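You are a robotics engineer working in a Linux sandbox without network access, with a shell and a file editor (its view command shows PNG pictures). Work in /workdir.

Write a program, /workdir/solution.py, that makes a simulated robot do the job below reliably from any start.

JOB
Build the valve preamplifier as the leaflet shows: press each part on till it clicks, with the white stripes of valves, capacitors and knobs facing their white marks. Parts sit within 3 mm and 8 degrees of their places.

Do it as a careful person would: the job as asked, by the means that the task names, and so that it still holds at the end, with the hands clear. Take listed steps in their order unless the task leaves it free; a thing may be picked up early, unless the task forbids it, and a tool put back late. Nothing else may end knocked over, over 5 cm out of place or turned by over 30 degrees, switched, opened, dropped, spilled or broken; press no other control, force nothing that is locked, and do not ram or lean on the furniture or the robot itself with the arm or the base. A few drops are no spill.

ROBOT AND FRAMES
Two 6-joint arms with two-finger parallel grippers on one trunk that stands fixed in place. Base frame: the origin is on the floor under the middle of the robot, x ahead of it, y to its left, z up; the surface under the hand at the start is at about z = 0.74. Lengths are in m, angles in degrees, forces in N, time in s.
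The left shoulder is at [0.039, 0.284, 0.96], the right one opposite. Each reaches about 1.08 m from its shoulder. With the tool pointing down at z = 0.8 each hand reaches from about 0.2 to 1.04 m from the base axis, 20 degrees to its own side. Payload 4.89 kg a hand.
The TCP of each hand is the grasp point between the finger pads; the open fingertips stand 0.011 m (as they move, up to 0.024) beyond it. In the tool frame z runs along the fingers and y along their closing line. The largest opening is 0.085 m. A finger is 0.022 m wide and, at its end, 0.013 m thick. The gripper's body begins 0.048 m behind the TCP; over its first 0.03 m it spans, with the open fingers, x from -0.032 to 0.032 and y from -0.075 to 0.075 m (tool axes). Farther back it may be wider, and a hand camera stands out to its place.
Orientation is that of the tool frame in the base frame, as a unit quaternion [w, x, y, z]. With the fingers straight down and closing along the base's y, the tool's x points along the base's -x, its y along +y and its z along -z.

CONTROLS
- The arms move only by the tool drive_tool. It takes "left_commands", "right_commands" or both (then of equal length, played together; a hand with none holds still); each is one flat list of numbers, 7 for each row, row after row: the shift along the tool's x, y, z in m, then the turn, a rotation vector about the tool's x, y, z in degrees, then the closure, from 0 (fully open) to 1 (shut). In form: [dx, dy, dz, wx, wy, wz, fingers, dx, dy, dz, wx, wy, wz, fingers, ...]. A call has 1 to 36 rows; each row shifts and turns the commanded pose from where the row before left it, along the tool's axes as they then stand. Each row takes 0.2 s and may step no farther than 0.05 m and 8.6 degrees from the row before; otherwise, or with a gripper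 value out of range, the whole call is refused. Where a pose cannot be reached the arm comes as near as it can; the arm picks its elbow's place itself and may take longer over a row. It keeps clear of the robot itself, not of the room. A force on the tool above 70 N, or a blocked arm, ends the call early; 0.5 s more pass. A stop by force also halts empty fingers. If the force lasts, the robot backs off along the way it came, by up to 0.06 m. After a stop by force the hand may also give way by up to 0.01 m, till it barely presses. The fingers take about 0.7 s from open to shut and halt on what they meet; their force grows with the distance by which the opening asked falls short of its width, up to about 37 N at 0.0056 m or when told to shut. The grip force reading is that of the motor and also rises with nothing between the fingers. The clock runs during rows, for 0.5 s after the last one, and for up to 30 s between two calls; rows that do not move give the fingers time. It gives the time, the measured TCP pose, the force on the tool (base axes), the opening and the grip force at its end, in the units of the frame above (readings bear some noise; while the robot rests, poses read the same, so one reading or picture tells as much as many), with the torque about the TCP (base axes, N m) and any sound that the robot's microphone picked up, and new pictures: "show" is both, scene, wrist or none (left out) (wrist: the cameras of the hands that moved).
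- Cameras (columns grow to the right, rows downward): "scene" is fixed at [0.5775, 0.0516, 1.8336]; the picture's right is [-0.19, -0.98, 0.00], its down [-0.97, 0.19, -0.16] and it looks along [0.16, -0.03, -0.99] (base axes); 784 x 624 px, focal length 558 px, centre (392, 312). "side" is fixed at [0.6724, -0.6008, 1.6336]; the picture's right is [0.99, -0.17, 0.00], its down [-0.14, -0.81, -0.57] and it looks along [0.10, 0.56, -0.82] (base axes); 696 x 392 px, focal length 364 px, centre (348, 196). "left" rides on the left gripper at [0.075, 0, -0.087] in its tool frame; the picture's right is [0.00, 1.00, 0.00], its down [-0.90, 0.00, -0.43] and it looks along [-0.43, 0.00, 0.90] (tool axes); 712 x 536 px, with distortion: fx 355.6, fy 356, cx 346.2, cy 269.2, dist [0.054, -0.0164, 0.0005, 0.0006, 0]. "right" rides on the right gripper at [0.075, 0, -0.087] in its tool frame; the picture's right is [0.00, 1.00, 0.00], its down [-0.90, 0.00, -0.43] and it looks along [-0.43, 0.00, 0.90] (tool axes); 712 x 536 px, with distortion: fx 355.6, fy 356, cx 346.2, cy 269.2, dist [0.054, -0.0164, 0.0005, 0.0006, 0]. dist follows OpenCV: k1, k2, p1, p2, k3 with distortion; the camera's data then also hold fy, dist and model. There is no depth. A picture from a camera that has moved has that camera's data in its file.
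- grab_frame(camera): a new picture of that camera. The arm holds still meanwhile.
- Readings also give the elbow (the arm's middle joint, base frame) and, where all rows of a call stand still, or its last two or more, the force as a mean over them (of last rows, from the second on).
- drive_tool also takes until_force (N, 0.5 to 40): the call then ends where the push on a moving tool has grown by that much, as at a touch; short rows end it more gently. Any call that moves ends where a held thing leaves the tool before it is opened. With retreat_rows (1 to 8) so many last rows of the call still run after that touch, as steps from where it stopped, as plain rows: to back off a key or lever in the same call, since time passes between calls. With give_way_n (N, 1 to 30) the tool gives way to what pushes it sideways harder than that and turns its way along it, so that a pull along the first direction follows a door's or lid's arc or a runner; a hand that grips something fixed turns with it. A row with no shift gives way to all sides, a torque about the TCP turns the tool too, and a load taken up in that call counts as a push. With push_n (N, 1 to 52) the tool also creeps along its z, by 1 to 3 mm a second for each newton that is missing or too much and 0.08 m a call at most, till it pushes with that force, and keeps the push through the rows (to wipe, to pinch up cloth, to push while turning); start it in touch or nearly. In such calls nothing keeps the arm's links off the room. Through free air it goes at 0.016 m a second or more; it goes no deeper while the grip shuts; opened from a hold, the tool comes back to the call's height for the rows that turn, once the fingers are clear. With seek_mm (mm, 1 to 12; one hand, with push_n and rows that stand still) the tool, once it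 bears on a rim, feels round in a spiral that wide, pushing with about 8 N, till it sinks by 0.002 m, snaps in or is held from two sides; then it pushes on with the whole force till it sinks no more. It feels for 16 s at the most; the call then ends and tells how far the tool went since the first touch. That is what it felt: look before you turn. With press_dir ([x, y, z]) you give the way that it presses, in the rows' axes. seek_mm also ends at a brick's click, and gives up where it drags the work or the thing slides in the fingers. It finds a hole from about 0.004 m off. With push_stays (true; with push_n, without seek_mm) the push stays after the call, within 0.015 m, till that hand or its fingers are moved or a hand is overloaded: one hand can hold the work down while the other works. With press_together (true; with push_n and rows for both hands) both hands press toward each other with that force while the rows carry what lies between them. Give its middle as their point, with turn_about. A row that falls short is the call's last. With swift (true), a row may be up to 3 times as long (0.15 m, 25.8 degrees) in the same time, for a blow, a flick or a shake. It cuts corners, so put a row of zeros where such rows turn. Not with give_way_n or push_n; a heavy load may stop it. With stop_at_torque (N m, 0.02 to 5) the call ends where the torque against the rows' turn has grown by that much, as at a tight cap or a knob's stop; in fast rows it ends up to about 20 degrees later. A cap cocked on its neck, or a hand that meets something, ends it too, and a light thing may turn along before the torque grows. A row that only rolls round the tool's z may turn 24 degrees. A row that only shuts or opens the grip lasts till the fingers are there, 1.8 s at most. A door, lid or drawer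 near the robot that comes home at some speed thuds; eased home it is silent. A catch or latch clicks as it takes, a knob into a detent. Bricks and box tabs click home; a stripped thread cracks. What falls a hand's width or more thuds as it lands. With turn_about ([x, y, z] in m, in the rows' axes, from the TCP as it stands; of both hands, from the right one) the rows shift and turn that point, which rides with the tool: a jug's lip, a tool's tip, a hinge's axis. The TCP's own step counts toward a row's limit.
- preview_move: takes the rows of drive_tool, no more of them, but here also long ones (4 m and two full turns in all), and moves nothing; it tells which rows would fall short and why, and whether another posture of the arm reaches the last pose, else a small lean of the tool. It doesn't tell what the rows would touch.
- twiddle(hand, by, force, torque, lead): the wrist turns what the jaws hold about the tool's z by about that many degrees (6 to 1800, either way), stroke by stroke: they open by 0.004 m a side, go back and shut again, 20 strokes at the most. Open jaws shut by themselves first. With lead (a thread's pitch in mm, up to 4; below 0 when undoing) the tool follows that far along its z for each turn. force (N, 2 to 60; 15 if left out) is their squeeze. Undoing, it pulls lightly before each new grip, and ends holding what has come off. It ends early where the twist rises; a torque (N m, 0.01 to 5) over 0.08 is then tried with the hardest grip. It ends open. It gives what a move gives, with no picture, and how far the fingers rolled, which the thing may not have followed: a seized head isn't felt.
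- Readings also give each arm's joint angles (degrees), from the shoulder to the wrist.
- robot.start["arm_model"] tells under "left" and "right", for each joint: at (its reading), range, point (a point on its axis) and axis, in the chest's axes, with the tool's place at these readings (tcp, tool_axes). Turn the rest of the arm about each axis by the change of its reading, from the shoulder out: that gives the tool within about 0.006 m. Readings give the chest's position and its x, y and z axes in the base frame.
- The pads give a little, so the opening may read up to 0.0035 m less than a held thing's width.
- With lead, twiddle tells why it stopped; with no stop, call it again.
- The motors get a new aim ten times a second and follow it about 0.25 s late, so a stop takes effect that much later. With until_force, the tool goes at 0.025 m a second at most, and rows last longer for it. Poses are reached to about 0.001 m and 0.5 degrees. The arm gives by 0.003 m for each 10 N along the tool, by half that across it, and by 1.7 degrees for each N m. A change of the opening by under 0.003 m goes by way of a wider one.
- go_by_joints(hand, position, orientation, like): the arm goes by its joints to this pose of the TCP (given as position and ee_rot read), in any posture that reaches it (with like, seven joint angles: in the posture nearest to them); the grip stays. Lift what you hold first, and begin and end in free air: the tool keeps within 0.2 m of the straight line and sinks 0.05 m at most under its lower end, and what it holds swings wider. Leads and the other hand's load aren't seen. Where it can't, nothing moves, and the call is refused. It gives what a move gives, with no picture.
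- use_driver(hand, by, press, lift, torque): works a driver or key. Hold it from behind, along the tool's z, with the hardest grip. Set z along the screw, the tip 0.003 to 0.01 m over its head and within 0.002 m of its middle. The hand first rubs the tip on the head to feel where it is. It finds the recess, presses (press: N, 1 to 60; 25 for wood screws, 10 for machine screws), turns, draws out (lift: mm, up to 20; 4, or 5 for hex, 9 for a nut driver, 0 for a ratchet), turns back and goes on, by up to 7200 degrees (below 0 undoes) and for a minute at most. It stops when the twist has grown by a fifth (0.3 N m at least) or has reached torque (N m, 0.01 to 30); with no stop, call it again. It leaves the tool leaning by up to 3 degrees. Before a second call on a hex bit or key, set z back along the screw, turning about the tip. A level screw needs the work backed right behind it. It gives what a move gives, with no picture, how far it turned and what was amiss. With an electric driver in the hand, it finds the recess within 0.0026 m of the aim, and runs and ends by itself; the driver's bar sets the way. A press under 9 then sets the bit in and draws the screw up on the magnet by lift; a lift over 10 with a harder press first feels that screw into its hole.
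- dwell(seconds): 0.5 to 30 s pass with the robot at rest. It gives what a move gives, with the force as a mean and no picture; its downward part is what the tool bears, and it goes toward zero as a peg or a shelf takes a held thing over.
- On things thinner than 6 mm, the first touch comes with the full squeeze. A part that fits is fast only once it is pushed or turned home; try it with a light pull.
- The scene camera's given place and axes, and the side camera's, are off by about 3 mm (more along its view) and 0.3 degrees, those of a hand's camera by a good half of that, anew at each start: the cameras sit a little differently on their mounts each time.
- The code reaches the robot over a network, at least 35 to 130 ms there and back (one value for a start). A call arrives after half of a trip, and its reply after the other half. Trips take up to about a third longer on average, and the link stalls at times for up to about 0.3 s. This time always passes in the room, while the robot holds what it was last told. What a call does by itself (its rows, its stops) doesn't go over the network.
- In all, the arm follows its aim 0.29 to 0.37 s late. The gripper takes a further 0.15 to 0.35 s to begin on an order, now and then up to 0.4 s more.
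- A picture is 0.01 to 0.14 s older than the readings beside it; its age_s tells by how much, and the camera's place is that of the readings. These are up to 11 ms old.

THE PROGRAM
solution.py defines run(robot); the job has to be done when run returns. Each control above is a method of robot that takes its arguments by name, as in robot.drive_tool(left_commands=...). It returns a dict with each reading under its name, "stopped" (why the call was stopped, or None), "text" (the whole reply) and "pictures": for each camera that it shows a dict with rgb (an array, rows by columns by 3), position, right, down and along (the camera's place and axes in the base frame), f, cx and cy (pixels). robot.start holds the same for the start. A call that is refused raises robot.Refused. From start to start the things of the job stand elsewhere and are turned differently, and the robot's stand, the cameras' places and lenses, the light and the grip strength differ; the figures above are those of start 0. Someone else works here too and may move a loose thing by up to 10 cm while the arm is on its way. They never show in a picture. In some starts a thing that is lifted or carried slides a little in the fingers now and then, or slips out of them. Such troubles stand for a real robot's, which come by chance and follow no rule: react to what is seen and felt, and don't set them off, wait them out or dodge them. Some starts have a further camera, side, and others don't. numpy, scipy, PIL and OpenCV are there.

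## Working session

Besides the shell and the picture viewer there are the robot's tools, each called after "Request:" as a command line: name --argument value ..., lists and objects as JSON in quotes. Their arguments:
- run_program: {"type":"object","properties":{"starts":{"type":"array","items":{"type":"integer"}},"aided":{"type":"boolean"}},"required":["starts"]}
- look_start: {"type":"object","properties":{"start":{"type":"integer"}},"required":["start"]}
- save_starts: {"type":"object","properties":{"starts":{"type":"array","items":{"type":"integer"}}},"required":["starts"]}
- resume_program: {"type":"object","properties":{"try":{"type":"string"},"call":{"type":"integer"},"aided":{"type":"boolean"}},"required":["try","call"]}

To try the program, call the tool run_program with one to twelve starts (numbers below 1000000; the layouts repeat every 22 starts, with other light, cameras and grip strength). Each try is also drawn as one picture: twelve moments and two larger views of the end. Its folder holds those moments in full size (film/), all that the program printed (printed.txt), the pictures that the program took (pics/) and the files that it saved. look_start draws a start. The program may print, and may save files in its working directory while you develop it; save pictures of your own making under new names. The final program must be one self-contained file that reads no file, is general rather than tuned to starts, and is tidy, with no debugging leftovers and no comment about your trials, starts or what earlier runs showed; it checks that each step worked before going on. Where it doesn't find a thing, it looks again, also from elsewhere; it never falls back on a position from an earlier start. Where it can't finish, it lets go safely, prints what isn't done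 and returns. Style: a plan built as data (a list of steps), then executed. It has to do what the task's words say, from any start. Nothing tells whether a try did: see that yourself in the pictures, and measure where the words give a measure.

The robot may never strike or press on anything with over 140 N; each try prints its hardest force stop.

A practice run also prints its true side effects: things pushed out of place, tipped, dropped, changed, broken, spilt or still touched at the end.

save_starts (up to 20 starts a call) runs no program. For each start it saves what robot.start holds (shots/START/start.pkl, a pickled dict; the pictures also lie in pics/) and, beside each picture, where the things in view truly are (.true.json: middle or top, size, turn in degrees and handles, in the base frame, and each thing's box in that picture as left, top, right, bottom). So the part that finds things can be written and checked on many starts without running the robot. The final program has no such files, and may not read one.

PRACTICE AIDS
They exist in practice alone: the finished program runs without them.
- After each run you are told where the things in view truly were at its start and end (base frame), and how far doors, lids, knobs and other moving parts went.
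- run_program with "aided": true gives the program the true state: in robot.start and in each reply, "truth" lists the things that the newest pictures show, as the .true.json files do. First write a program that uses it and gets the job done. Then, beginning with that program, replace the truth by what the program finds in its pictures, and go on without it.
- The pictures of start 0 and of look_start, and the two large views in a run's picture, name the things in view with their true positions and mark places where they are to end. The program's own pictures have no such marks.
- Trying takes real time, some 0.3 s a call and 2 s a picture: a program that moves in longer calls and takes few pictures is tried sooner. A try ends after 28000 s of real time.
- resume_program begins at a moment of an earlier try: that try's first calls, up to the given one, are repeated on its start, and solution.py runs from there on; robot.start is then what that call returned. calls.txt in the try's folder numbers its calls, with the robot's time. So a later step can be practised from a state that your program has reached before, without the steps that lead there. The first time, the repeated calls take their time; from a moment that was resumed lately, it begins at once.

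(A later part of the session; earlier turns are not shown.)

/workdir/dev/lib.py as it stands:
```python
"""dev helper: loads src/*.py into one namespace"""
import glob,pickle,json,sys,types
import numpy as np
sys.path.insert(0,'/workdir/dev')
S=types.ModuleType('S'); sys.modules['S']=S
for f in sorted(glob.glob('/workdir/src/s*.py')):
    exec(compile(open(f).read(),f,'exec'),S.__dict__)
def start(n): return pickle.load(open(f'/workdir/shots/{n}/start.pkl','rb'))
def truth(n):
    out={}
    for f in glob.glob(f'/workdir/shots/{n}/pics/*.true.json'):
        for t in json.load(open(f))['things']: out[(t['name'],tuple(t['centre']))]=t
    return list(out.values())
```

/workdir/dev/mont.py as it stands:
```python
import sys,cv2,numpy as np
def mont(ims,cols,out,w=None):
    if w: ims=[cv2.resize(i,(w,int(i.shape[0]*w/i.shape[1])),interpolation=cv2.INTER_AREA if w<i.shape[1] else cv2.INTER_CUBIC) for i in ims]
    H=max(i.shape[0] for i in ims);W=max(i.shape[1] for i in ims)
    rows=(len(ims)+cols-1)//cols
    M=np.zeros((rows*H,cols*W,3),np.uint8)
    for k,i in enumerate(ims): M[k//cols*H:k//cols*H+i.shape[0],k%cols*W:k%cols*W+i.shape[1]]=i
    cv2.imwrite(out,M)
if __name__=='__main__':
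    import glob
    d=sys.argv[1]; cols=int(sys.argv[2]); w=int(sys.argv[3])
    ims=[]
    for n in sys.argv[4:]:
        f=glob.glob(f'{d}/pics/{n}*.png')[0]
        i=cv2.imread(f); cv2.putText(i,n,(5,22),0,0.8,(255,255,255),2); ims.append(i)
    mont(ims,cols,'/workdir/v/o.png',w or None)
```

View /workdir/runs/033_start265/film.png

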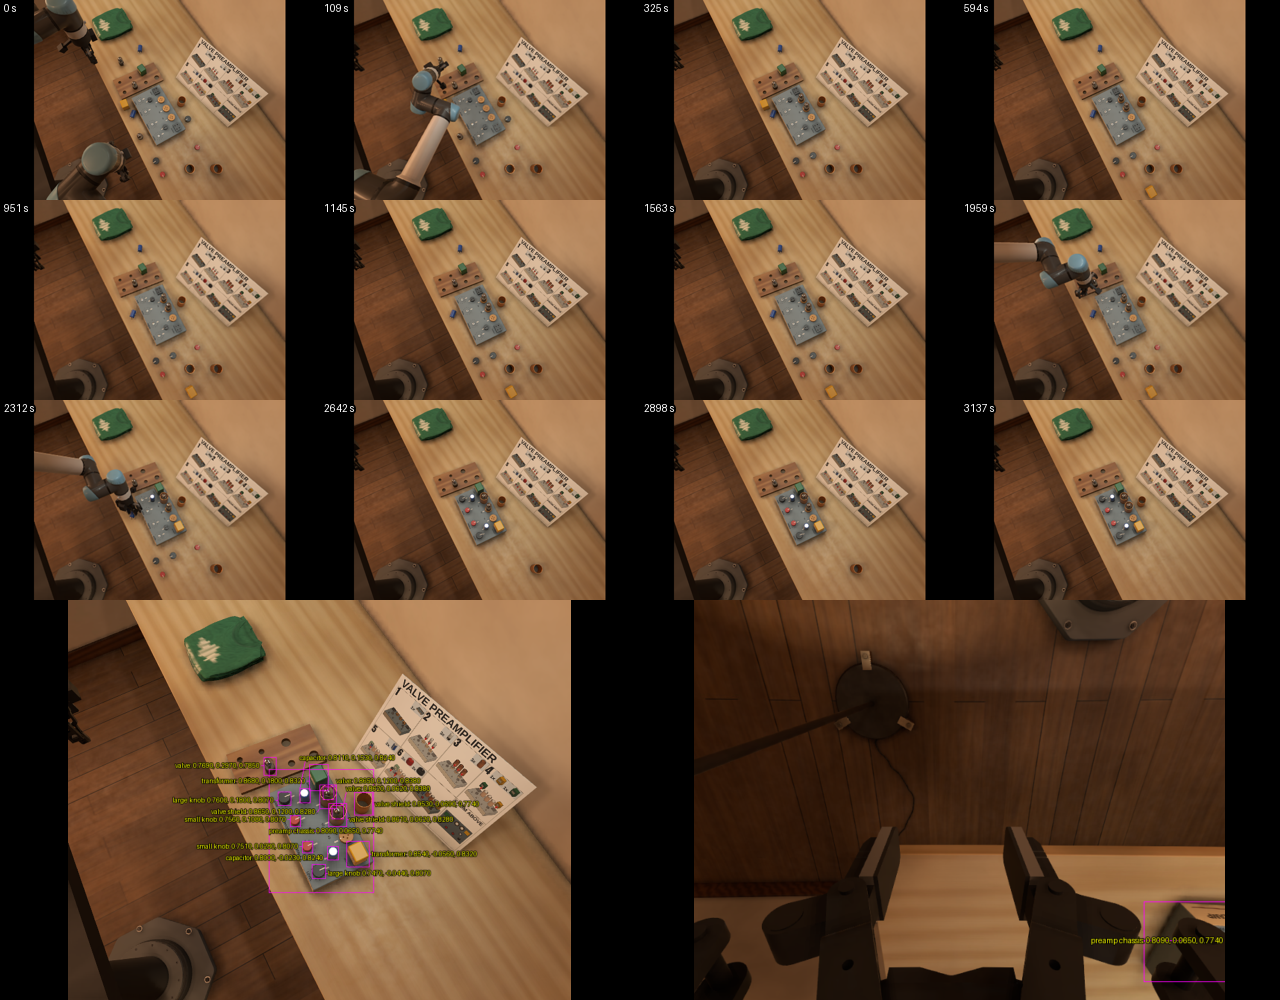

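```bash
cd /workdir && ls runs/033_start265 && wc -l runs/033_start265/calls.txt && ls runs/033_start265/pics | wc -l && cut -c1-220 runs/033_start265/calls.txt | sed -n 1,140p; for d in runs/033_start*; do echo $d $(stat -c %y $d/printed.txt); done
```

```text
calls.txt
film
film.png
pics
printed.txt
solution.py
839 runs/033_start265/calls.txt
520
1 2.8 s drive_tool
2 6.3 s drive_tool
3 6.4 s grab_frame
4 23.4 s drive_tool
5 23.6 s grab_frame
6 27.9 s drive_tool
7 28.1 s grab_frame
8 32.6 s drive_tool
9 32.8 s grab_frame
10 52.2 s drive_tool
11 56.9 s drive_tool
12 57.0 s grab_frame
13 61.4 s drive_tool
14 61.5 s grab_frame
15 66.5 s drive_tool
16 66.6 s grab_frame
17 78.9 s drive_tool
18 79.0 s grab_frame
19 83.7 s drive_tool
20 83.8 s grab_frame
21 86.5 s drive_tool
22 86.7 s grab_frame
23 92.7 s drive_tool
24 92.8 s grab_frame
25 102.4 s drive_tool
26 108.9 s drive_tool
27 109.0 s grab_frame
28 121.0 s drive_tool
29 125.5 s drive_tool
30 125.7 s grab_frame
31 129.1 s drive_tool
32 129.2 s grab_frame
33 135.7 s drive_tool
34 135.8 s grab_frame
35 140.2 s drive_tool
36 140.3 s grab_frame
37 150.3 s drive_tool
38 150.5 s grab_frame
39 156.6 s drive_tool
40 156.7 s grab_frame
41 163.0 s drive_tool
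42 163.1 s grab_frame
43 170.3 s drive_tool
44 170.4 s grab_frame
45 176.8 s drive_tool
46 176.9 s grab_frame
47 180.6 s drive_tool
48 180.7 s grab_frame
49 184.3 s drive_tool
50 184.5 s grab_frame
51 187.8 s drive_tool
52 187.9 s grab_frame
53 208.6 s drive_tool
54 213.7 s drive_tool
55 213.8 s grab_frame
56 215.8 s drive_tool
57 220.4 s drive_tool
58 221.3 s drive_tool
59 223.2 s drive_tool
60 224.9 s drive_tool
61 227.2 s drive_tool
62 227.3 s grab_frame
63 232.4 s drive_tool
64 233.3 s drive_tool
65 234.8 s drive_tool
66 236.1 s drive_tool
67 237.8 s drive_tool
68 247.0 s drive_tool
69 250.1 s drive_tool
70 250.2 s grab_frame
71 256.0 s drive_tool
72 256.9 s drive_tool
73 257.8 s drive_tool
74 259.3 s drive_tool
75 261.0 s drive_tool
76 265.6 s drive_tool
77 265.7 s grab_frame
78 271.1 s drive_tool
79 272.0 s drive_tool
80 273.4 s drive_tool
81 281.0 s drive_tool
82 282.3 s drive_tool
83 284.0 s drive_tool
84 291.8 s drive_tool
85 291.9 s grab_frame
86 297.3 s drive_tool
87 298.8 s drive_tool
88 301.3 s drive_tool
89 306.6 s drive_tool
90 306.7 s grab_frame
91 312.2 s drive_tool
92 313.5 s drive_tool
93 317.3 s drive_tool
94 318.6 s drive_tool
95 320.3 s drive_tool
96 324.9 s drive_tool
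97 325.0 s grab_frame
98 332.6 s drive_tool
99 332.7 s grab_frame
100 338.8 s drive_tool
101 338.9 s grab_frame
102 346.4 s drive_tool
103 346.6 s grab_frame
104 356.8 s drive_tool
105 356.9 s grab_frame
106 364.1 s drive_tool
107 364.2 s grab_frame
108 374.6 s drive_tool
109 374.7 s grab_frame
110 381.1 s drive_tool
111 381.3 s grab_frame
112 386.0 s drive_tool
113 386.1 s grab_frame
114 395.9 s drive_tool
115 401.2 s drive_tool
116 401.3 s grab_frame
117 408.8 s drive_tool
118 409.7 s drive_tool
119 411.6 s drive_tool
120 413.3 s drive_tool
121 417.2 s drive_tool
122 417.4 s grab_frame
123 422.2 s drive_tool
124 423.1 s drive_tool
125 424.0 s drive_tool
126 424.9 s drive_tool
127 426.6 s drive_tool
128 427.9 s drive_tool
129 429.6 s drive_tool
130 440.1 s drive_tool
131 444.2 s drive_tool
132 444.3 s grab_frame
133 448.8 s drive_tool
134 450.5 s drive_tool
135 452.9 s drive_tool
136 453.0 s grab_frame
137 458.9 s drive_tool
138 459.0 s grab_frame
139 464.4 s drive_tool
140 464.5 s grab_frame
runs/033_start254 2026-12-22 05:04:21.483001870 +0000
runs/033_start257 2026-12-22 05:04:53.979002990 +0000
runs/033_start258 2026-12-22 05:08:13.976945119 +0000
runs/033_start259 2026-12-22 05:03:09.534999391 +0000
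runs/033_start260 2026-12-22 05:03:43.767000570 +0000
runs/033_start261 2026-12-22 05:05:20.607003908 +0000
runs/033_start262 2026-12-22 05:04:46.871002745 +0000
runs/033_start263 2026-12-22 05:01:44.434996458 +0000
runs/033_start264 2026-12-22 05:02:21.310997729 +0000
runs/033_start265 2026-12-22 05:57:33.039111865 +0000
runs/033_start266 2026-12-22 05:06:35.367006484 +0000
runs/033_start267 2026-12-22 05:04:03.427001248 +0000
```

```bash
cd /workdir && ls runs/033_start265/pics | grep png | sed -n 1,110p | tr '\n' ' '; echo; cat dev/dv; cat dev/t_254c.py; cat dev/rp.py | head -80
```

```text
000_left.png 000_right.png 000_scene.png 000_side.png 004_scene.png 007_right.png 009_right.png 012_right.png 016_left.png 019_left.png 021_left.png 025_left.png 027_left.png 030_left.png 033_left.png 038_right.png 042_left.png 045_left.png 047_left.png 050_left.png 053_left.png 055_left.png 058_left.png 060_left.png 063_left.png 065_left.png 067_left.png 070_left.png 074_right.png 082_right.png 092_left.png 100_left.png 109_left.png 115_left.png 123_scene.png 125_left.png 127_left.png 130_scene.png 132_left.png 134_left.png 137_left.png 139_left.png 141_left.png 145_right.png 152_right.png 163_left.png 167_left.png 169_left.png 172_left.png 174_left.png 180_scene.png 182_left.png 184_left.png 187_right.png 191_left.png 196_left.png 198_left.png 200_left.png 203_left.png 207_scene.png 209_left.png 211_left.png 213_left.png 216_left.png 220_left.png 222_left.png 224_left.png 227_left.png 236_scene.png 238_left.png 240_left.png 242_left.png 245_left.png 252_scene.png 254_left.png 256_left.png 258_left.png 260_left.png 262_left.png 270_scene.png 272_left.png 274_left.png 276_left.png 278_left.png 284_scene.png 286_left.png 288_left.png 290_left.png 292_left.png 298_scene.png 300_left.png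 302_left.png 304_left.png 306_left.png 316_scene.png 318_left.png 320_left.png 322_left.png 324_left.png 331_scene.png 333_left.png 335_left.png 337_left.png 339_left.png 348_scene.png 350_left.png 352_left.png 354_left.png 356_left.png 363_scene.png 
#!/bin/bash
cd /workdir/dev; PYTHONPATH=/workdir/dev:$PYTHONPATH exec python3 "${@:--}"
from t_254 import *
def replay(last=290,verbose=True,width=.037):
    b=S.Bench(); v=vw([f for f in fs if 'scene' in f and num(f)>0][0]); b.find_furnishings(v); b.observe(v,True)
    cap=[p for p in b.loose_of(S.CAPACITOR) if p.centre[0]<.7][0]; mounts={}; used=set()
    orig=S.stripe_angle
    def spy(view,kind,pose,solids):
        r=orig(view,kind,pose,solids)
        if verbose and kind is S.CAPACITOR and pose[0,3]<.72:
            bl=[round(S.bearing(np.array([x[2],x[1]]))) for x in r[1]]
            print('     stripe',r[0] if r[0] is None else round(r[0]),'blank',bl and (min(bl),max(bl),len(bl)))
        return r
    S.stripe_angle=spy
    def see(f,v,full):
        old=cap.pose; (b.observe(v) if full else b.revisit(v,cap))
        if verbose and cap.pose is not old: print(num(f),st(cap)[26:],'diff',np.array(S.difference(old,cap.pose)),cap in b.loose)
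    for hand in ('right','left'):
        ff=[f for f in fs if hand in f and num(f)>0][:3]; vs=[vw(f) for f in ff]; used|=set(ff)
        for x in vs: x.screens=S.gripper_solids(x.tool,.085)
        pose,mounts[hand]=S.fit_chassis(vs,b.chassis.pose,b.solids(b.chassis),reach=.024)
        if b.chassis.seen_from>S.CLOSE:
            for t in (b.board,b.leaflet,*b.loose):
                if t.seen_from>.5: t.pose=S.shifted(t.pose,pose[:3,3]-b.chassis.pose[:3,3])
        b.chassis.pose,b.chassis.seen_from=pose,.22
        for f,x in zip(ff,vs): see(f,x,True)
    for f in fs:
        if num(f)==0 or num(f)>last or 'scene' in f or 'side' in f or f in used: continue
        v=vw(f); v.remount(mounts['left' if 'left' in f else 'right']); v.screens=S.gripper_solids(v.tool,0.085 if num(f)<64 else width)
        if num(f)==70: b.loose=[cap]
        if num(f)>=277 and cap.blank_sides and not cap.knows_face: cap.pose=S.spun(cap.pose,S.bearing(cap.unseen_sides.sum(axis=0)+.01*S.Y))
        see(f,v,num(f)<64)
    S.stripe_angle=orig
    return b,cap,mounts
if __name__=='__main__':
    b,cap,mounts=replay(); b.done=S.PLAN[:9]; b.ground.is_bare|=True
    for f in [f for f in fs if 291<=num(f)][:4]:
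        mv=S.choose_move(b,[cap],S.PLAN[9]); v=vw(f); v.remount(mounts['left']); old=cap.pose
        print('  plan',mv.hand,mv.is_last,'%.2f'%mv.cost,(cap.pose@mv.grip.tool)[:3,3],'real',v.tool[:3,3]-[0,0,.1])
        b.revisit(v,cap); print(num(f),'diff',np.array(S.difference(old,cap.pose)),S.is_accessible(mv.hand,cap.pose@mv.grip.tool,mv.grip,b.solids(cap)))
"""replay helpers: entries of a run's log with their pictures"""
from lib import *
import cv2,time,os
from mont import mont
KIND={k.name:k for k in (*S.KINDS,S.CHASSIS,S.BOARD,S.LEAFLET)}
NM={'valve':'valve','shield':'valve shield','green transformer':'transformer','yellow transformer':'transformer','capacitor':'capacitor','black knob':'large knob','red knob':'small knob'}
def rundir(r): return glob.glob('/workdir/runs/%03d_start%d'%r if isinstance(r,tuple) else '/workdir/runs/%03d_*'%r)[0]
def load(r):
    d=rundir(r); L=pickle.load(open(d+'/log.pkl','rb'))
    fs=[f for f in sorted(glob.glob(d+'/pics/*.png')) if not os.path.basename(f).startswith('000_')]
    js={}
    for f in fs: js.setdefault((f.split('_')[-1][:-4],tuple(json.load(open(f[:-4]+'.json'))['position'])),[]).append(f)
    for e in L:
        q=js.get((e['camera'],tuple(e['meta']['position']))); e['file']=q.pop(0) if q else None; e['run']=r
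    return {e['n']:e for e in L}
def thing(d):
    if not d: return None
    t=S.Thing(KIND[d['kind']],d['pose'].copy())
    for k in ('seen_from','knows_top','knows_face','setbacks'): setattr(t,k,d[k])
    t.certainty=d.get('certainty',0.); t.spread=d.get('spread',t.spread); t.blank_sides=list(d['blank_sides']); t.looks=list(d['looks']); return t
def bench(e):
    d=e['bench']; b=S.Bench(); b.table=S.Solid(d['table'] if np.shape(d['table'])==(4,4) else S.pose_at([.925,0,.74]),S.TABLE_HALF,-.2,.2)
    b.ground=S.Ground(b.table); b.upset={KIND[k] for k in d.get('upset',())}
    b.clutter=[S.Solid(p,h[:2],-h[2],h[2]) for p,h in d.get('clutter',())]
    for k in ('chassis','board','leaflet','held'): setattr(b,k,thing(d[k]))
    b.loose=[thing(t) for t in d['loose']]; b.done=[s for n in d['done'] for s in S.PLAN if s.name==n]; return b
def view(e,L=None):
    p=dict(e['meta'],rgb=cv2.imread(e['file'])[...,::-1]); a=e['arm']
    if not a: return S.View(p,e['scene_mount'])
    m=a['mount']
    if m is None: m=next((x['arm']['mount'] for x in (L or {}).values() if x['camera']==e['camera'] and x['arm']['mount'] is not None),np.zeros(6))
    w,sh=S.wood_colour(p['rgb']); v=S.View(p,m,w if sh>.1 or a['wood'] is None else a['wood']); v.screens=S.gripper_solids(a['pose'],a['width']); return v
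def tthing(t,k):
    R=S.turn(S.Z,t['yaw']+(90 if 'knob' in k.name else -90))
    if t['tilt']>20: R=R@S.turn(S.Y,t['tilt'])@S.turn(S.Z,90)
    return S.Thing(k,S.pose_at(np.array(t['centre'])-R[:,2]*(k.height-k.pins)/2,R),.2,knows_top=True,knows_face=True)
def crop(v,c,half=.06,size=240,outlines=(),text=None):
    """enlarged crop round a world point, with outlines [(kind,pose,colour)]"""
    px=v.project(np.array(c)); h=half*v.scale(np.array(c)); k=size/(2*h)
    M=np.array([[k,0,size/2-k*px[0]],[0,k,size/2-k*px[1]]]); im=cv2.warpAffine(v.rgb[...,::-1].astype(np.uint8),M,(size,size),flags=cv2.INTER_CUBIC)
    for kind,pose,col in outlines:
        for p in S.Outline(v,kind,pose).pixels@M[:,:2].T+M[:,2]: cv2.circle(im,(int(round(p[0])),int(round(p[1]))),1 if size>300 else 0,col,-1)
    if text: cv2.putText(im,text,(3,13),0,.42,(0,0,0),3); cv2.putText(im,text,(3,13),0,.42,(255,255,255),1)
    return im
def sheet(ims,cols,out='/workdir/v/o.png'):
    ims=ims+[np.zeros_like(ims[0])]*(-len(ims)%cols); cv2.imwrite(out,np.vstack([np.hstack(ims[i:i+cols]) for i in range(0,len(ims),cols)]))

def nearest_truth(e,k,c,r=.04):
    ts=[t for t in e['truth'] if t['name']==NM[k.name] and S.length(np.array(t['centre'])-c)<r]
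    return min(ts,key=lambda t:S.length(np.array(t['centre'])-c)) if ts else None
def held_crop(e,L,size=300):
    k=KIND[e['bench']['held']['kind']]; P=e['arm']['pose']@e['arm']['load']
    return crop(view(e,L),S.apply(P,[0,0,k.height/2]),.04,size,[(k,P,(0,255,0))],str(e['n']))
def part_crops(L,ns,k,xy,size=250,half=.05):
    out=[]
    for n in ns:
        e=L[n]; b=bench(e); v=view(e,L); ps=[p for p in b.loose if p.kind is k and S.length(p.centre[:2]-xy)<.04]
        c=ps[0].centre if ps else np.array([*xy,.755])
        if not v.sees(c[None])[0] or S.length(c-v.eye)>.33: continue
        t=nearest_truth(e,k,c); ol=[]
        if ps:
            ol=[(k,ps[0].pose.copy(),(0,255,0))]; sh=b.revisit(v,ps[0]); p=ps[0]
            print(n,e['by'][1],'d %.2f'%S.length(c-v.eye),'top',p.knows_top,'face',p.knows_face,'axis',p.pose[:3,2].round(2),'err',t and (1000*(S.apply(p.pose,[0,0,(k.height-k.pins)/2])-t['centre'])).round().tolist(),t and (t['yaw'],t['tilt']))
            if sh: ol.append((k,p.pose,(255,0,255)))
        out.append(crop(v,c,half,size,ol,str(n)))
    return out
def case(r,n,k,c=None,size=200,upset=False):
    """crop of a part before (green) and after (magenta) a revisit"""
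    L=load(r); e=L[n]; b=bench(e); v=view(e,L); out=[]
    for p in b.loose_of(k):
        if S.length(p.centre-v.eye)>.3 or S.Outline(v,k,p.pose,b.solids(p,b.board)).share<.55 or (c is not None and S.length(p.centre[:2]-c)>.04): continue
        if upset: b.upset.add(k)
        t=nearest_truth(e,k,p.centre); old=p.pose.copy(); p.certainty=0.; c0=p.centre; sol=b.solids(p,b.board); sh=b.revisit(v,p)
        sc=S.settle(v,k,sh.pose,sol)[0] if sh else 0
        st=S.settle(v,k,S.search(v,k,tthing(t,k).pose,.003,sol)[1],sol)[0] if t else 0
        print(r,n,k.name,'before',t and (1000*(c0-t['centre'])).round().tolist(),'after',t and sh and (1000*(sh.centre-t['centre'])).round().tolist(),'score %.2f true %.2f'%(sc,st),'blend',t and (1000*(p.centre-t['centre'])).round().tolist())
        out.append(crop(v,c0,.055,size,[(k,old,(0,255,0))]+([(k,sh.pose,(255,0,255))] if sh else []),'%d/%d'%(r[1],n)))
    return out
```

```bash
cd /workdir && python3 - <<'E'
from PIL import Image, ImageDraw
import glob
fs=sorted(glob.glob('runs/033_start265/pics/*.png'))
sel=fs[30:78]
W,H=267,201
im=Image.new('RGB',(W*8,H*6))
for i,f in enumerate(sel):
    p=Image.open(f).convert('RGB').resize((W,H))
    ImageDraw.Draw(p).text((3,3),f.split('/')[-1],fill=(255,255,0))
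    im.paste(p,((i%8)*W,(i//8)*H))
im.save('/tmp/m265.png')
E
```

```text
(no output)
```

View /tmp/m265.png

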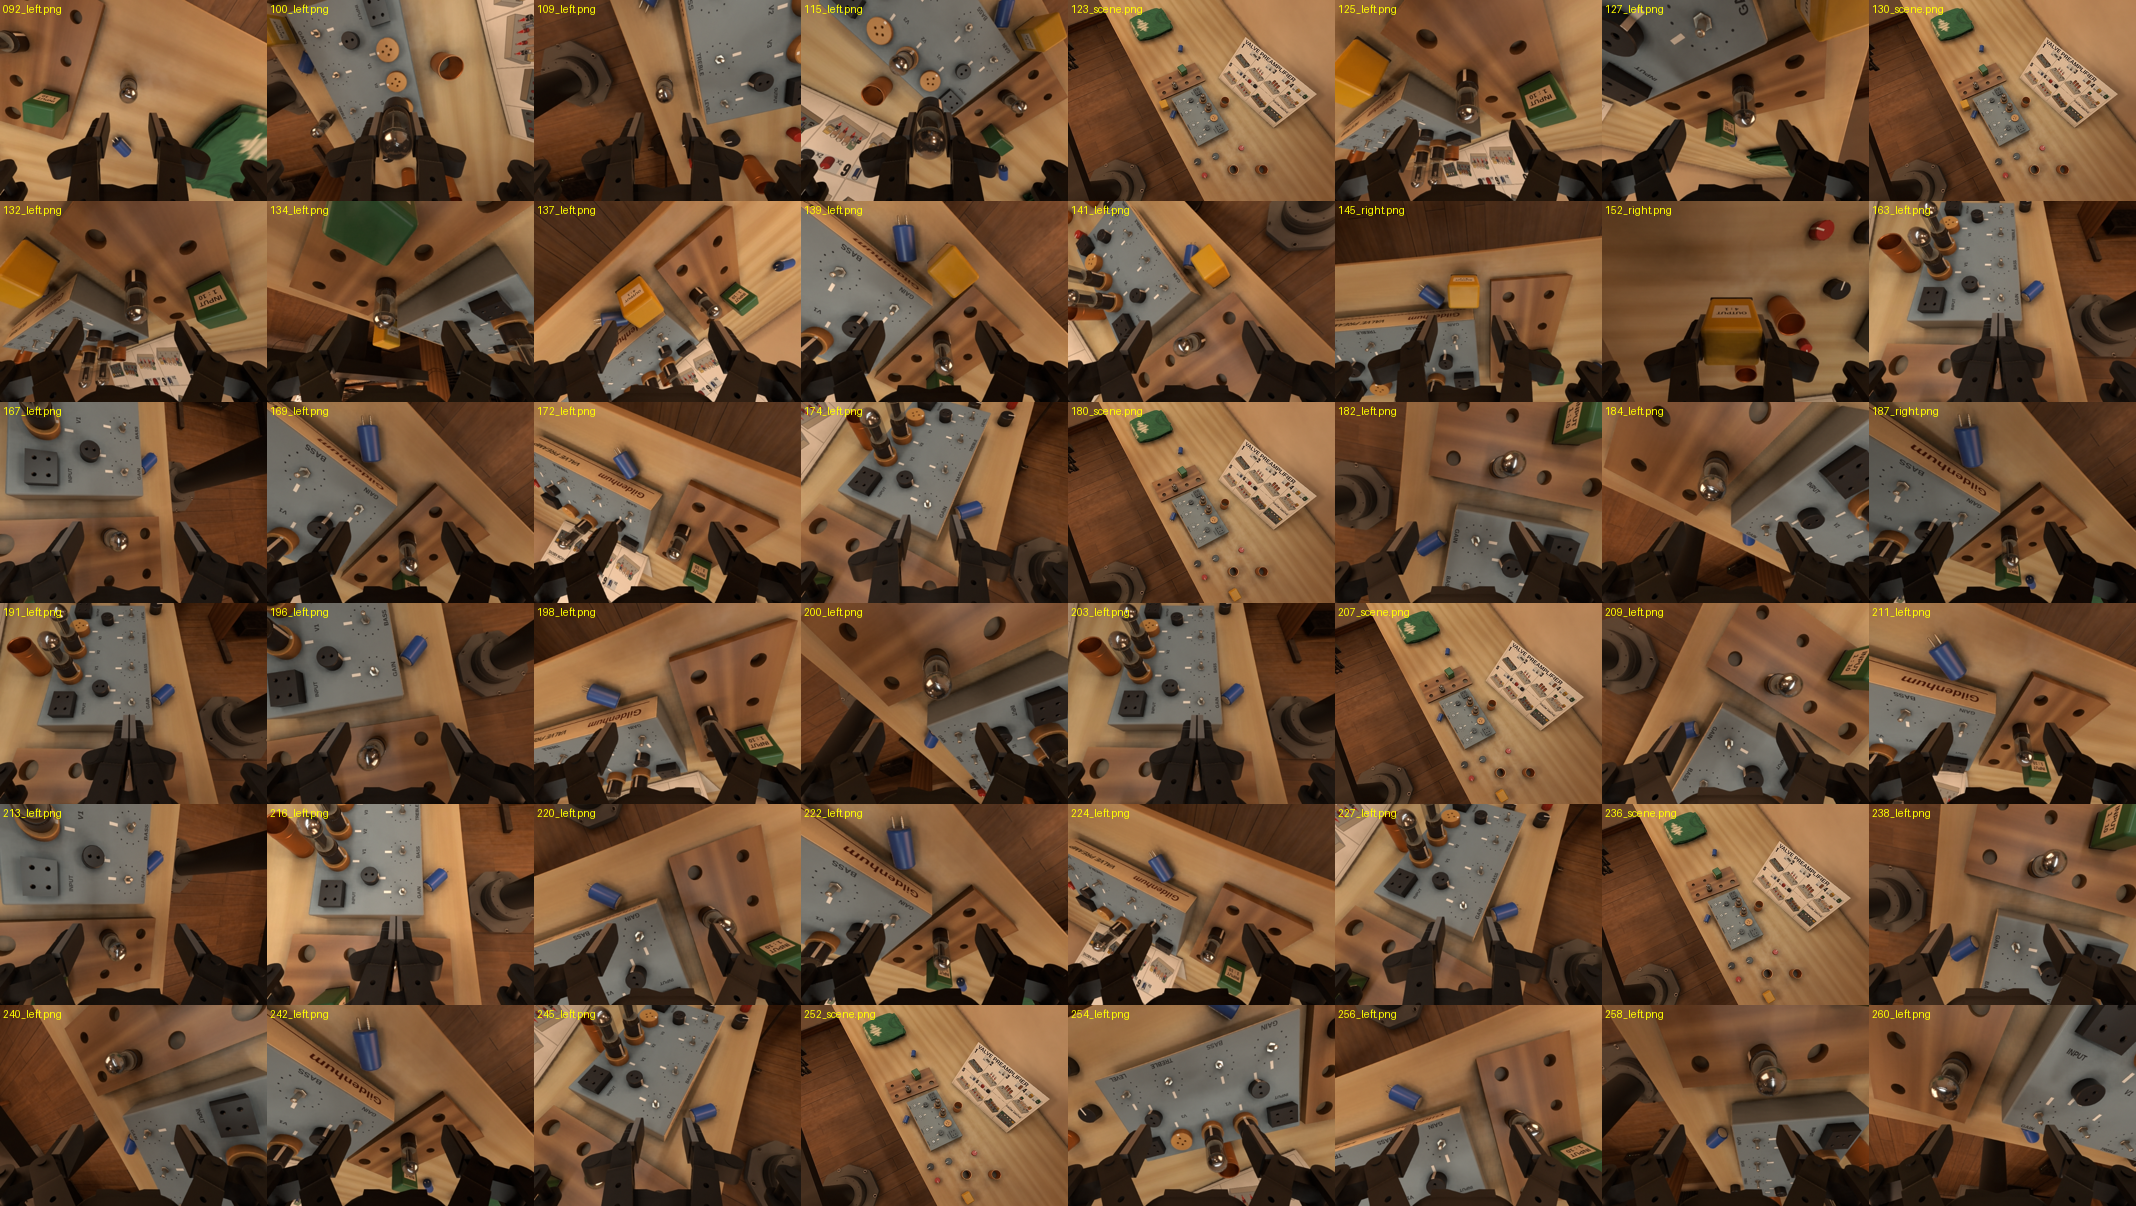

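```bash
cd /workdir && cat dev/t_254.py; grep -n "^def \|^class \|    def " solution.py | sed -n 60,190p
```

```text
from rp import *
np.set_printoptions(precision=4,suppress=True)
d='/workdir/runs/032_start254/pics/'
fs=sorted(glob.glob(d+'*.png'),key=lambda f:int(os.path.basename(f).split('_')[0]))
num=lambda f:int(os.path.basename(f).split('_')[0])
def vw(f):
    m=json.load(open(f[:-4]+'.json')); v=S.View(dict(m,rgb=cv2.imread(f)[...,::-1]))
    if 'scene' not in f:
        a=S.CAMERA_AXIS; cam=S.pose_at(S.CAMERA_SEAT,np.stack([S.Y,np.cross(a,S.Y),a],axis=1))
        v.tool=v.given_pose@S.inverse(cam); v.screens=S.gripper_solids(v.tool,0.036)
    return v
def setup():
    b=S.Bench(); v=vw([f for f in fs if 'scene' in f and num(f)>0][0]); b.find_furnishings(v)
    b.chassis.pose=S.pose_at([.798,-.102,.74],S.turn(S.Z,-93)); b.chassis.seen_from=.22
    b.board.pose[:2,3]=[.81,.17]; b.board.seen_from=.25
    b.observe(v); 
    b.loose=[p for p in b.loose if p.kind in S.KNOBS or (p.kind is S.CAPACITOR and p.centre[0]<.7)]
    b.done=S.PLAN[:9]; b.ground.is_bare|=True
    for p in b.loose_of(S.CAPACITOR): cap=p
    for f in fs:
        if num(f) in (7,9,33,37,40): b.revisit(vw(f),cap)
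    return b,cap
def st(p): return 'c %s z %s x %s top %d face %d cert %.2f seen %.2f unseen %d'%(p.centre,p.pose[:3,2].round(2),p.pose[:3,0].round(2),p.knows_top,p.knows_face,p.certainty,p.seen_from,len(p.unseen_sides))
if __name__=='__main__':
    b,cap=setup(); print(st(cap)); ims=[]
    for f in [f for f in fs if 277<=num(f)][:8]:
        mv=S.choose_move(b,[cap],S.PLAN[9]); v=vw(f); old=cap.pose
        print('  plan',type(mv).__name__,mv.hand,getattr(mv,'is_last',None),getattr(mv,'cost',None),(cap.pose@mv.grip.tool)[:3,3] if hasattr(mv,'grip') else mv.way,'real',v.tool[:3,3]-[0,0,.1],v.tool[:3,2].round(2))
        b.observe(v); print(num(f),st(cap),'diff',np.array(S.difference(old,cap.pose)),cap in b.loose,hasattr(mv,'grip') and S.is_accessible(mv.hand,cap.pose@mv.grip.tool,mv.grip,b.solids(cap)))
        ims.append(crop(v,cap.centre,.05,260,[(S.CAPACITOR,cap.pose,(0,255,0))],str(num(f))))
    sheet(ims[:6],6)
516:    def project(self, points):
526:    def on_level(self, pixels, height):
534:    def scale(self, point):
538:    def spread(self, point):
544:    def likeness(self, colour):
551:    def slopes(self):
559:    def edge_strength(self, pixels, normals):
563:    def sees(self, points, solids=()):
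573:    def blot(self, mask, solids, margin=0.002):
582:def sample(image, pixels):
591:def square_grid(reach, step):
603:def edge_rows(points, tangents, is_outer):
610:def rim_edges(eye, radius, height, is_end_seen, centre=np.zeros(3)):
615:def flank_edges(eye, radius, low, high):
622:def box_edges(eye, half, height, rounding, spacing):
638:def valve_edges(eye):
655:def edges_of(kind, eye):
669:class Outline:
672:    def __init__(self, view, kind, pose, solids=()):
690:def match(view, kind, outline, shifts=np.zeros((1, 2))):
707:def strangeness(offsets, spread):
712:def search(view, kind, pose, reach, solids=(), spread=None):
732:def snap_to_edges(view, kind, pose, freedom, solids=(), ranges=(4.0, 3.0, 2.0, 1.5, 1.5)):
765:def end_verdict(view, kind, pose, solids):
785:def pointer_slant(view, kind, pose):
796:def stripe_tracks(view, kind, pose):
810:def stripe_angle(view, kind, pose, solids):
841:def find_table(view):
855:def table_mask(view, table, heights=(0.0, 0.06), margin=0.02):
862:def find_furnishing(view, kind, table, old=None):
907:class Ground:
910:    def __init__(self, table):
915:    def enter(self, view, solids):
921:    def clutter(self):
934:def landmarks():
952:def landmarks_in_sight(view, pose, solids):
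959:def align_landmarks(view, pose, solids, reach, depths):
977:def spot_landmarks(view, pose, solids):
994:def fit_chassis(views, pose, solids, mount=None, reach=0.004):
1007:        def moved(values):
1010:        def misses(values):
1030:def resting_poses(kind):
1044:def holes_of(board):
1048:def guesses_at(view, kind, pixel, slabs):
1060:def guesses_in_holes(kind, slabs):
1067:def patch_middles(view, kind, patches):
1083:def seeds_of(view, kind, free):
1095:def evenness(view, kind, pose):
1104:def settle(view, kind, pose, solids, freedom=LEVEL_FREEDOM, reach=0.0):
1113:def is_same_stance(kind, first, second):
1121:def best_fits(view, kind, guesses, reach, solids, count):
1131:def find_parts(view, kind, free, slabs, solids, odds):
1144:def likeliest_stance(view, part, slabs, solids, has_fallen):
1168:def propped_poses(kind):
1176:def grounded(view, kind, pose, level):
1183:def leaning_fit(view, part, solids, props):
1201:def turn_in_hand(view, kind, pose):
1213:class Bench:
1216:    def __init__(self):
1223:    def seat(self, step):
1226:    def slabs(self):
1229:    def solids(self, *without):
1234:    def loose_of(self, kind):
1237:    def open_steps(self, kind):
1240:    def missing(self, kind):
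1244:    def loosen(self, tool, width):
1256:    def find_furnishings(self, view):
1264:    def observe(self, view, is_thorough=False):
1282:    def revisit_board(self, view):
1295:    def revisit(self, view, part):
1327:    def reconsider(self, view, part, pose, solids):
1337:    def discover(self, view, free, odds, region=1.0):
1356:    def look_round_valves(self, view):
1366:    def has_room_for(self, part):
1383:def restance(part, pose, old):
1394:def blend(part, shown):
1405:def read_marks(view, part, pose, solids):
1434:class Grip:
1442:class Leg:
1453:class Nudge:
1461:def side_grips(kind):
1471:def skewed_grips(kind, half):
1486:def end_grips(kind, half):
1499:def awkward_grips(kind):
1508:def grips_of(kind):
1519:def access_costs(hand, tools, width, opening, solids, own):
1543:def is_accessible(hand, tool, grip, solids):
1547:def grip_costs(kind, poses, solids, wanted):
1562:def level_spin(part):
1569:def pick_costs(part, solids):
1582:def free_spots(bench, solids, count=8):
1598:def resting_places(bench, part, solids):
1617:def plan_leg(bench, part, step, bound=np.inf, is_early=False):
1661:def best_leg(bench, parts, step):
1669:def early_leg(bench, part):
1679:def push_starts(part, skin, heading, height):
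1692:def plan_nudge(bench, part):
1724:def soon_shut_in(bench):
1738:def in_the_way_of(bench, part):
1747:def on_the_seat(bench, step):
1753:def worthwhile_moves(bench, parts, step):
1771:def choose_move(bench, parts, step):
1788:def look_poses(hand, target, distances, solids):
1801:def open_questions(part):
1818:def plan_look(bench, part, postures):
1849:def smoothstep(value):
1854:def plan_path(hand, start, goal, width, solids, load):
1876:def plan_lift(hand, start, width, solids, load, table):
1896:def paced(effort):
1903:def between(start, goal, shares):
1910:def effort_of(start, goal):
1914:class Arm:
1917:    def __init__(self, robot, hand):
1926:    def read(self, reply):
1938:    def is_parked(self):
1942:    def load_skin(self):
1945:    def follow(self, poses, **options):
1957:    def glide(self, *goals, **options):
1962:    def feel_along(self, goal, force=TOUCH):
1967:    def come_down(self, goal):
1975:    def rise(self):
1978:    def settle(self, goal):
1985:    def travel(self, goal, solids):
1995:    def set_opening(self, opening):
1999:    def is_closed_on(self, grip):
2002:    def height_over(self, place):
2006:    def push_home(self, force):
2011:    def bear_down(self, force, depth):
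2019:    def draw_out(self, height):
2024:    def look(self):
2042:class Builder:
```

```bash
cd /workdir && awk '/^class Bench/,/^def read_marks/' solution.py
```

```text
class Bench:
    """The things on the table, as last seen."""

    def __init__(self):
        self.chassis = self.board = self.leaflet = self.table = self.ground = None
        self.loose, self.done, self.clutter = [], [], []
        self.phantoms = []         # far sightings that a close look did not bear out, each with that look's place
        self.upset = set()         # the kinds of which a part may have fallen
        self.held = None

    def seat(self, step):
        return self.chassis.pose @ pose_at(step.seat, turn(Z, step.faces))

    def slabs(self):
        return [slab for slab in (self.chassis, self.board) if slab]

    def solids(self, *without):
        mounted = [Thing(step.kind, self.seat(step)) for step in self.done]
        things = [*self.slabs(), self.leaflet, *mounted, *self.loose]
        return solids_of(thing for thing in things if thing and thing not in without) + self.clutter

    def loose_of(self, kind):
        return [part for part in self.loose if part.kind is kind]

    def open_steps(self, kind):
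        return [step for step in PLAN if step.kind is kind and step not in self.done]

    def missing(self, kind):
        known = [*self.loose, *self.done, *([self.held] if self.held else [])]
        return sum(step.kind is kind for step in PLAN) - sum(item.kind is kind for item in known)

    def loosen(self, tool, width):
        """Counts the lightly latched parts round a hand as loose again; gives their steps."""
        centres, radii = hand_balls(round(width, 3), round(fingertip(width), 4))
        steps = []
        for step in [step for step in self.done if step.kind in LIGHTLY_LATCHED]:
            part = Thing(step.kind, self.seat(step), self.chassis.seen_from, certainty=1.0, knows_top=True, knows_face=True)
            if np.min(part.solids()[0].distance(apply(tool, centres)) - radii) < 0.012:
                self.done.remove(step)
                self.loose.append(part)
                steps.append(step)
        return steps

    def find_furnishings(self, view):
        """Finds the table, the chassis, the board and the leaflet."""
        self.table = self.table or find_table(view)
        self.ground = self.ground or Ground(self.table)
        self.chassis = find_furnishing(view, CHASSIS, self.table, self.chassis)
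        self.board = find_furnishing(view, BOARD, self.table, self.board)
        self.leaflet = find_furnishing(view, LEAFLET, self.table, self.leaflet)

    def observe(self, view, is_thorough=False):
        """Brings the loose parts up to date from a view, and looks there for those that are missing.

        A thorough look also considers parts that have fallen over, or on to the chassis.
        """
        self.revisit_board(view)
        shown = [self.revisit(view, part) for part in sorted(self.loose, key=lambda part: length(part.centre - view.eye))]
        missing = {kind for kind in KINDS if self.missing(kind) > 0}
        if missing:
            covers = self.solids(*self.slabs(), *self.loose) + solids_of(filter(None, shown)) + view.screens
            free = view.blot(table_mask(view, self.table), covers)
            self.discover(view, free, 0.0, view.blot(np.ones_like(free), self.chassis.solids()))
            if is_thorough or missing & self.upset:
                self.look_round_valves(view)
                self.discover(view, view.blot(free, solids_of(self.loose_of(SHIELD))), 1.0)
        self.ground.enter(view, [solid for solid in self.solids() if solid not in self.clutter])
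        self.clutter = self.ground.clutter()

    def revisit_board(self, view):
        """Refines the board's pose from a close view, or marks the board as lost."""
        board, solids = self.board, self.solids(self.board)
        distance = length(board.centre - view.eye) if board else np.inf
        share = Outline(view, BOARD, board.pose, solids).share if distance < 0.40 else 0.0
        if share > 0.35:
            pose = search(view, BOARD, board.pose, 0.010, solids)[1]
            score, pose = snap_to_edges(view, BOARD, pose, LEVEL_FREEDOM, solids, (6.0, 4.0, 3.0, 2.0, 1.5))
            if score < FOUND:
                board.seen_from = np.inf
            elif share > 0.5 and distance < 1.25 * board.seen_from:
                board.pose, board.seen_from = pose, distance

    def revisit(self, view, part):
        """Checks a part against a view; gives it as that view shows it, or None if it is gone."""
        kind, distance, solids = part.kind, length(part.centre - view.eye), self.solids(part, self.board)
        share = Outline(view, kind, part.pose, solids).share
        is_overview = view.eye[2] > TABLE + 0.7
        if share < 0.55 or (distance > 0.38 and not is_overview):
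            return part
        spread = part.spread + view.spread(part.centre) + 0.001 ** 2 * np.eye(2)
        is_vague = max(distance, part.seen_from) > 0.5 and not (kind.is_round and part.is_upright)
        tries = [search(view, kind, twisted(part.pose, np.r_[np.zeros(5), np.radians(yaw)], part.centre), 0.012, solids, spread)
                 for yaw in ((-12.0, -6.0, 0.0, 6.0, 12.0) if is_vague else (0.0,))]
        score, pose = settle(view, kind, max(tries, key=lambda item: item[0])[1], solids)
        if distance < CLOSE and share > 0.8 and (score < SURE or not part.knows_stance):
            score, pose = self.reconsider(view, part, pose, solids)
        if distance < CLOSE and (score < (FOUND if kind.is_round else 0.88) or not Thing(kind, pose).is_upright):
            lean_score, lean_pose = leaning_fit(view, Thing(kind, pose), solids, self.solids(part))
            if lean_score > max(score + 0.03, SURE) and (share > 0.8 or is_same_stance(kind, lean_pose, pose)):
                score, pose = lean_score, restance(part, lean_pose, pose)
        if score < LOST and share > 0.8:
            self.loose.remove(part)
            if part.seen_from > 0.5 and not is_overview:
                self.phantoms.append((part, view.eye))
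            return None
        shown = Thing(kind, pose, distance, view.spread(part.centre) / share ** 4)
        if score > FOUND and not is_overview:
            if strangeness(shown.centre - part.centre, spread) > 4.0 and share > 0.8:
                part.forget()
            blend(part, shown)
            if distance < CLOSE:
                read_marks(view, part, pose, solids)
        return shown

    def reconsider(self, view, part, pose, solids):
        """Lets a close view decide how a part stands or lies; gives the match and the pose that it favours."""
        kind = part.kind
        score, best, lead = likeliest_stance(view, Thing(kind, pose), self.slabs(), solids, kind in self.upset)
        if not is_same_stance(kind, best, pose) and (score < NEW or (part.knows_stance and lead < 0.1)):
            return settle(view, kind, pose, solids)
        best = restance(part, best, pose)
        part.certainty += lead * (score > FOUND)
        return score, best

    def discover(self, view, free, odds, region=1.0):
        """Adds the missing parts that show where the picture is free, and marks those places as taken."""
        for colour in dict.fromkeys(kind.colour for kind in KINDS):
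            kinds = [kind for kind in KINDS if kind.colour == colour]
            if all(self.missing(kind) <= 0 for kind in kinds):
                continue
            solids = self.solids(self.board)
            where = free * region * (table_mask(view, self.table, (0.0,), -0.006) if colour == 'dark' else 1.0)
            found = [fit for kind in kinds for fit in find_parts(view, kind, where, self.slabs(), solids, odds)]
            for score, kind, pose in sorted(found, key=lambda fit: -fit[0]):
                part = Thing(kind, pose)
                part.seen_from, part.spread = length(part.centre - view.eye), view.spread(part.centre)
                part.looks = [eye for old, eye in self.phantoms if old.kind is kind and length(old.centre - part.centre) < 0.01]
                if score > NEW and sample(free * region, view.project(part.centre)) > 0.5 and self.has_room_for(part):
                    self.loose.append(part)
                    view.blot(free, part.solids())
                    if part.seen_from < CLOSE:
                        read_marks(view, part, pose, solids)

    def look_round_valves(self, view):
        """Adds a missing shield that has dropped over one of the mounted valves."""
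        for step in self.open_steps(SHIELD):
            seat, solids = self.seat(step), self.solids()
            if self.missing(SHIELD) > 0 and all(length((part.centre - seat[:3, 3])[:2]) > 0.03 for part in self.loose):
                guesses = [(shifted(seat, rise * Z), 0.0) for rise in (0.0, SHIELD.entry)]
                for score, _, pose in best_fits(view, SHIELD, guesses, 0.004, solids, 1):
                    if score > NEW and Outline(view, SHIELD, pose, solids).share > 0.55:
                        self.loose.append(Thing(SHIELD, pose))

    def has_room_for(self, part):
        """Whether a newly seen part can be real. Close looks outvote far ones."""
        axis = apply(part.pose, np.linspace(0.25, 0.75, 3)[:, None] * part.kind.height * Z)
        if self.table.distance(part.centre) > 0.02:
            return False
        if any(solid.distance(axis).min() < 0.4 * min(part.kind.half[0], 0.015) for solid in self.solids()):
            return False
        if part.seen_from > 0.5 and len(part.looks) > 1:
            return False
        if self.missing(part.kind) <= 0:
            rivals = [other for other in self.loose if other.kind is part.kind and other.seen_from > 0.5]
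            if part.seen_from > CLOSE or not rivals:
                return False
            self.loose = [other for other in self.loose if other not in rivals]
        return True


def restance(part, pose, old):
    """A newly fitted pose, named like the old one if it is the same stance; if not, the part is doubted afresh."""
    kind = part.kind
    if not is_same_stance(kind, pose, old):
        part.forget()
        part.pose = pose
        return pose
    pose = pose if pose[:3, 2] @ old[:3, 2] > 0.0 else flipped(kind, pose)
    return spun(pose, bearing(old[:3, 0] @ pose[:3, :3]) if kind.is_round else 180.0 * (old[:3, 0] @ pose[:3, 0] < 0.0))


def blend(part, shown):
    """Moves a part toward where a view shows it, as far as that view is the surer."""
    gain = part.spread @ np.linalg.inv(part.spread + shown.spread)
    centre = part.centre + np.r_[gain @ (shown.centre - part.centre)[:2], 0.0]
    if shown.seen_from < 1.25 * part.seen_from:
        part.pose, centre[2] = shown.pose, shown.centre[2]
    part.pose = shifted(part.pose, centre - part.centre)
    part.spread = part.spread - gain @ part.spread + 0.0005 ** 2 * np.eye(2)
    part.seen_from = min(part.seen_from, shown.seen_from)


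def read_marks(view, part, pose, solids):
```

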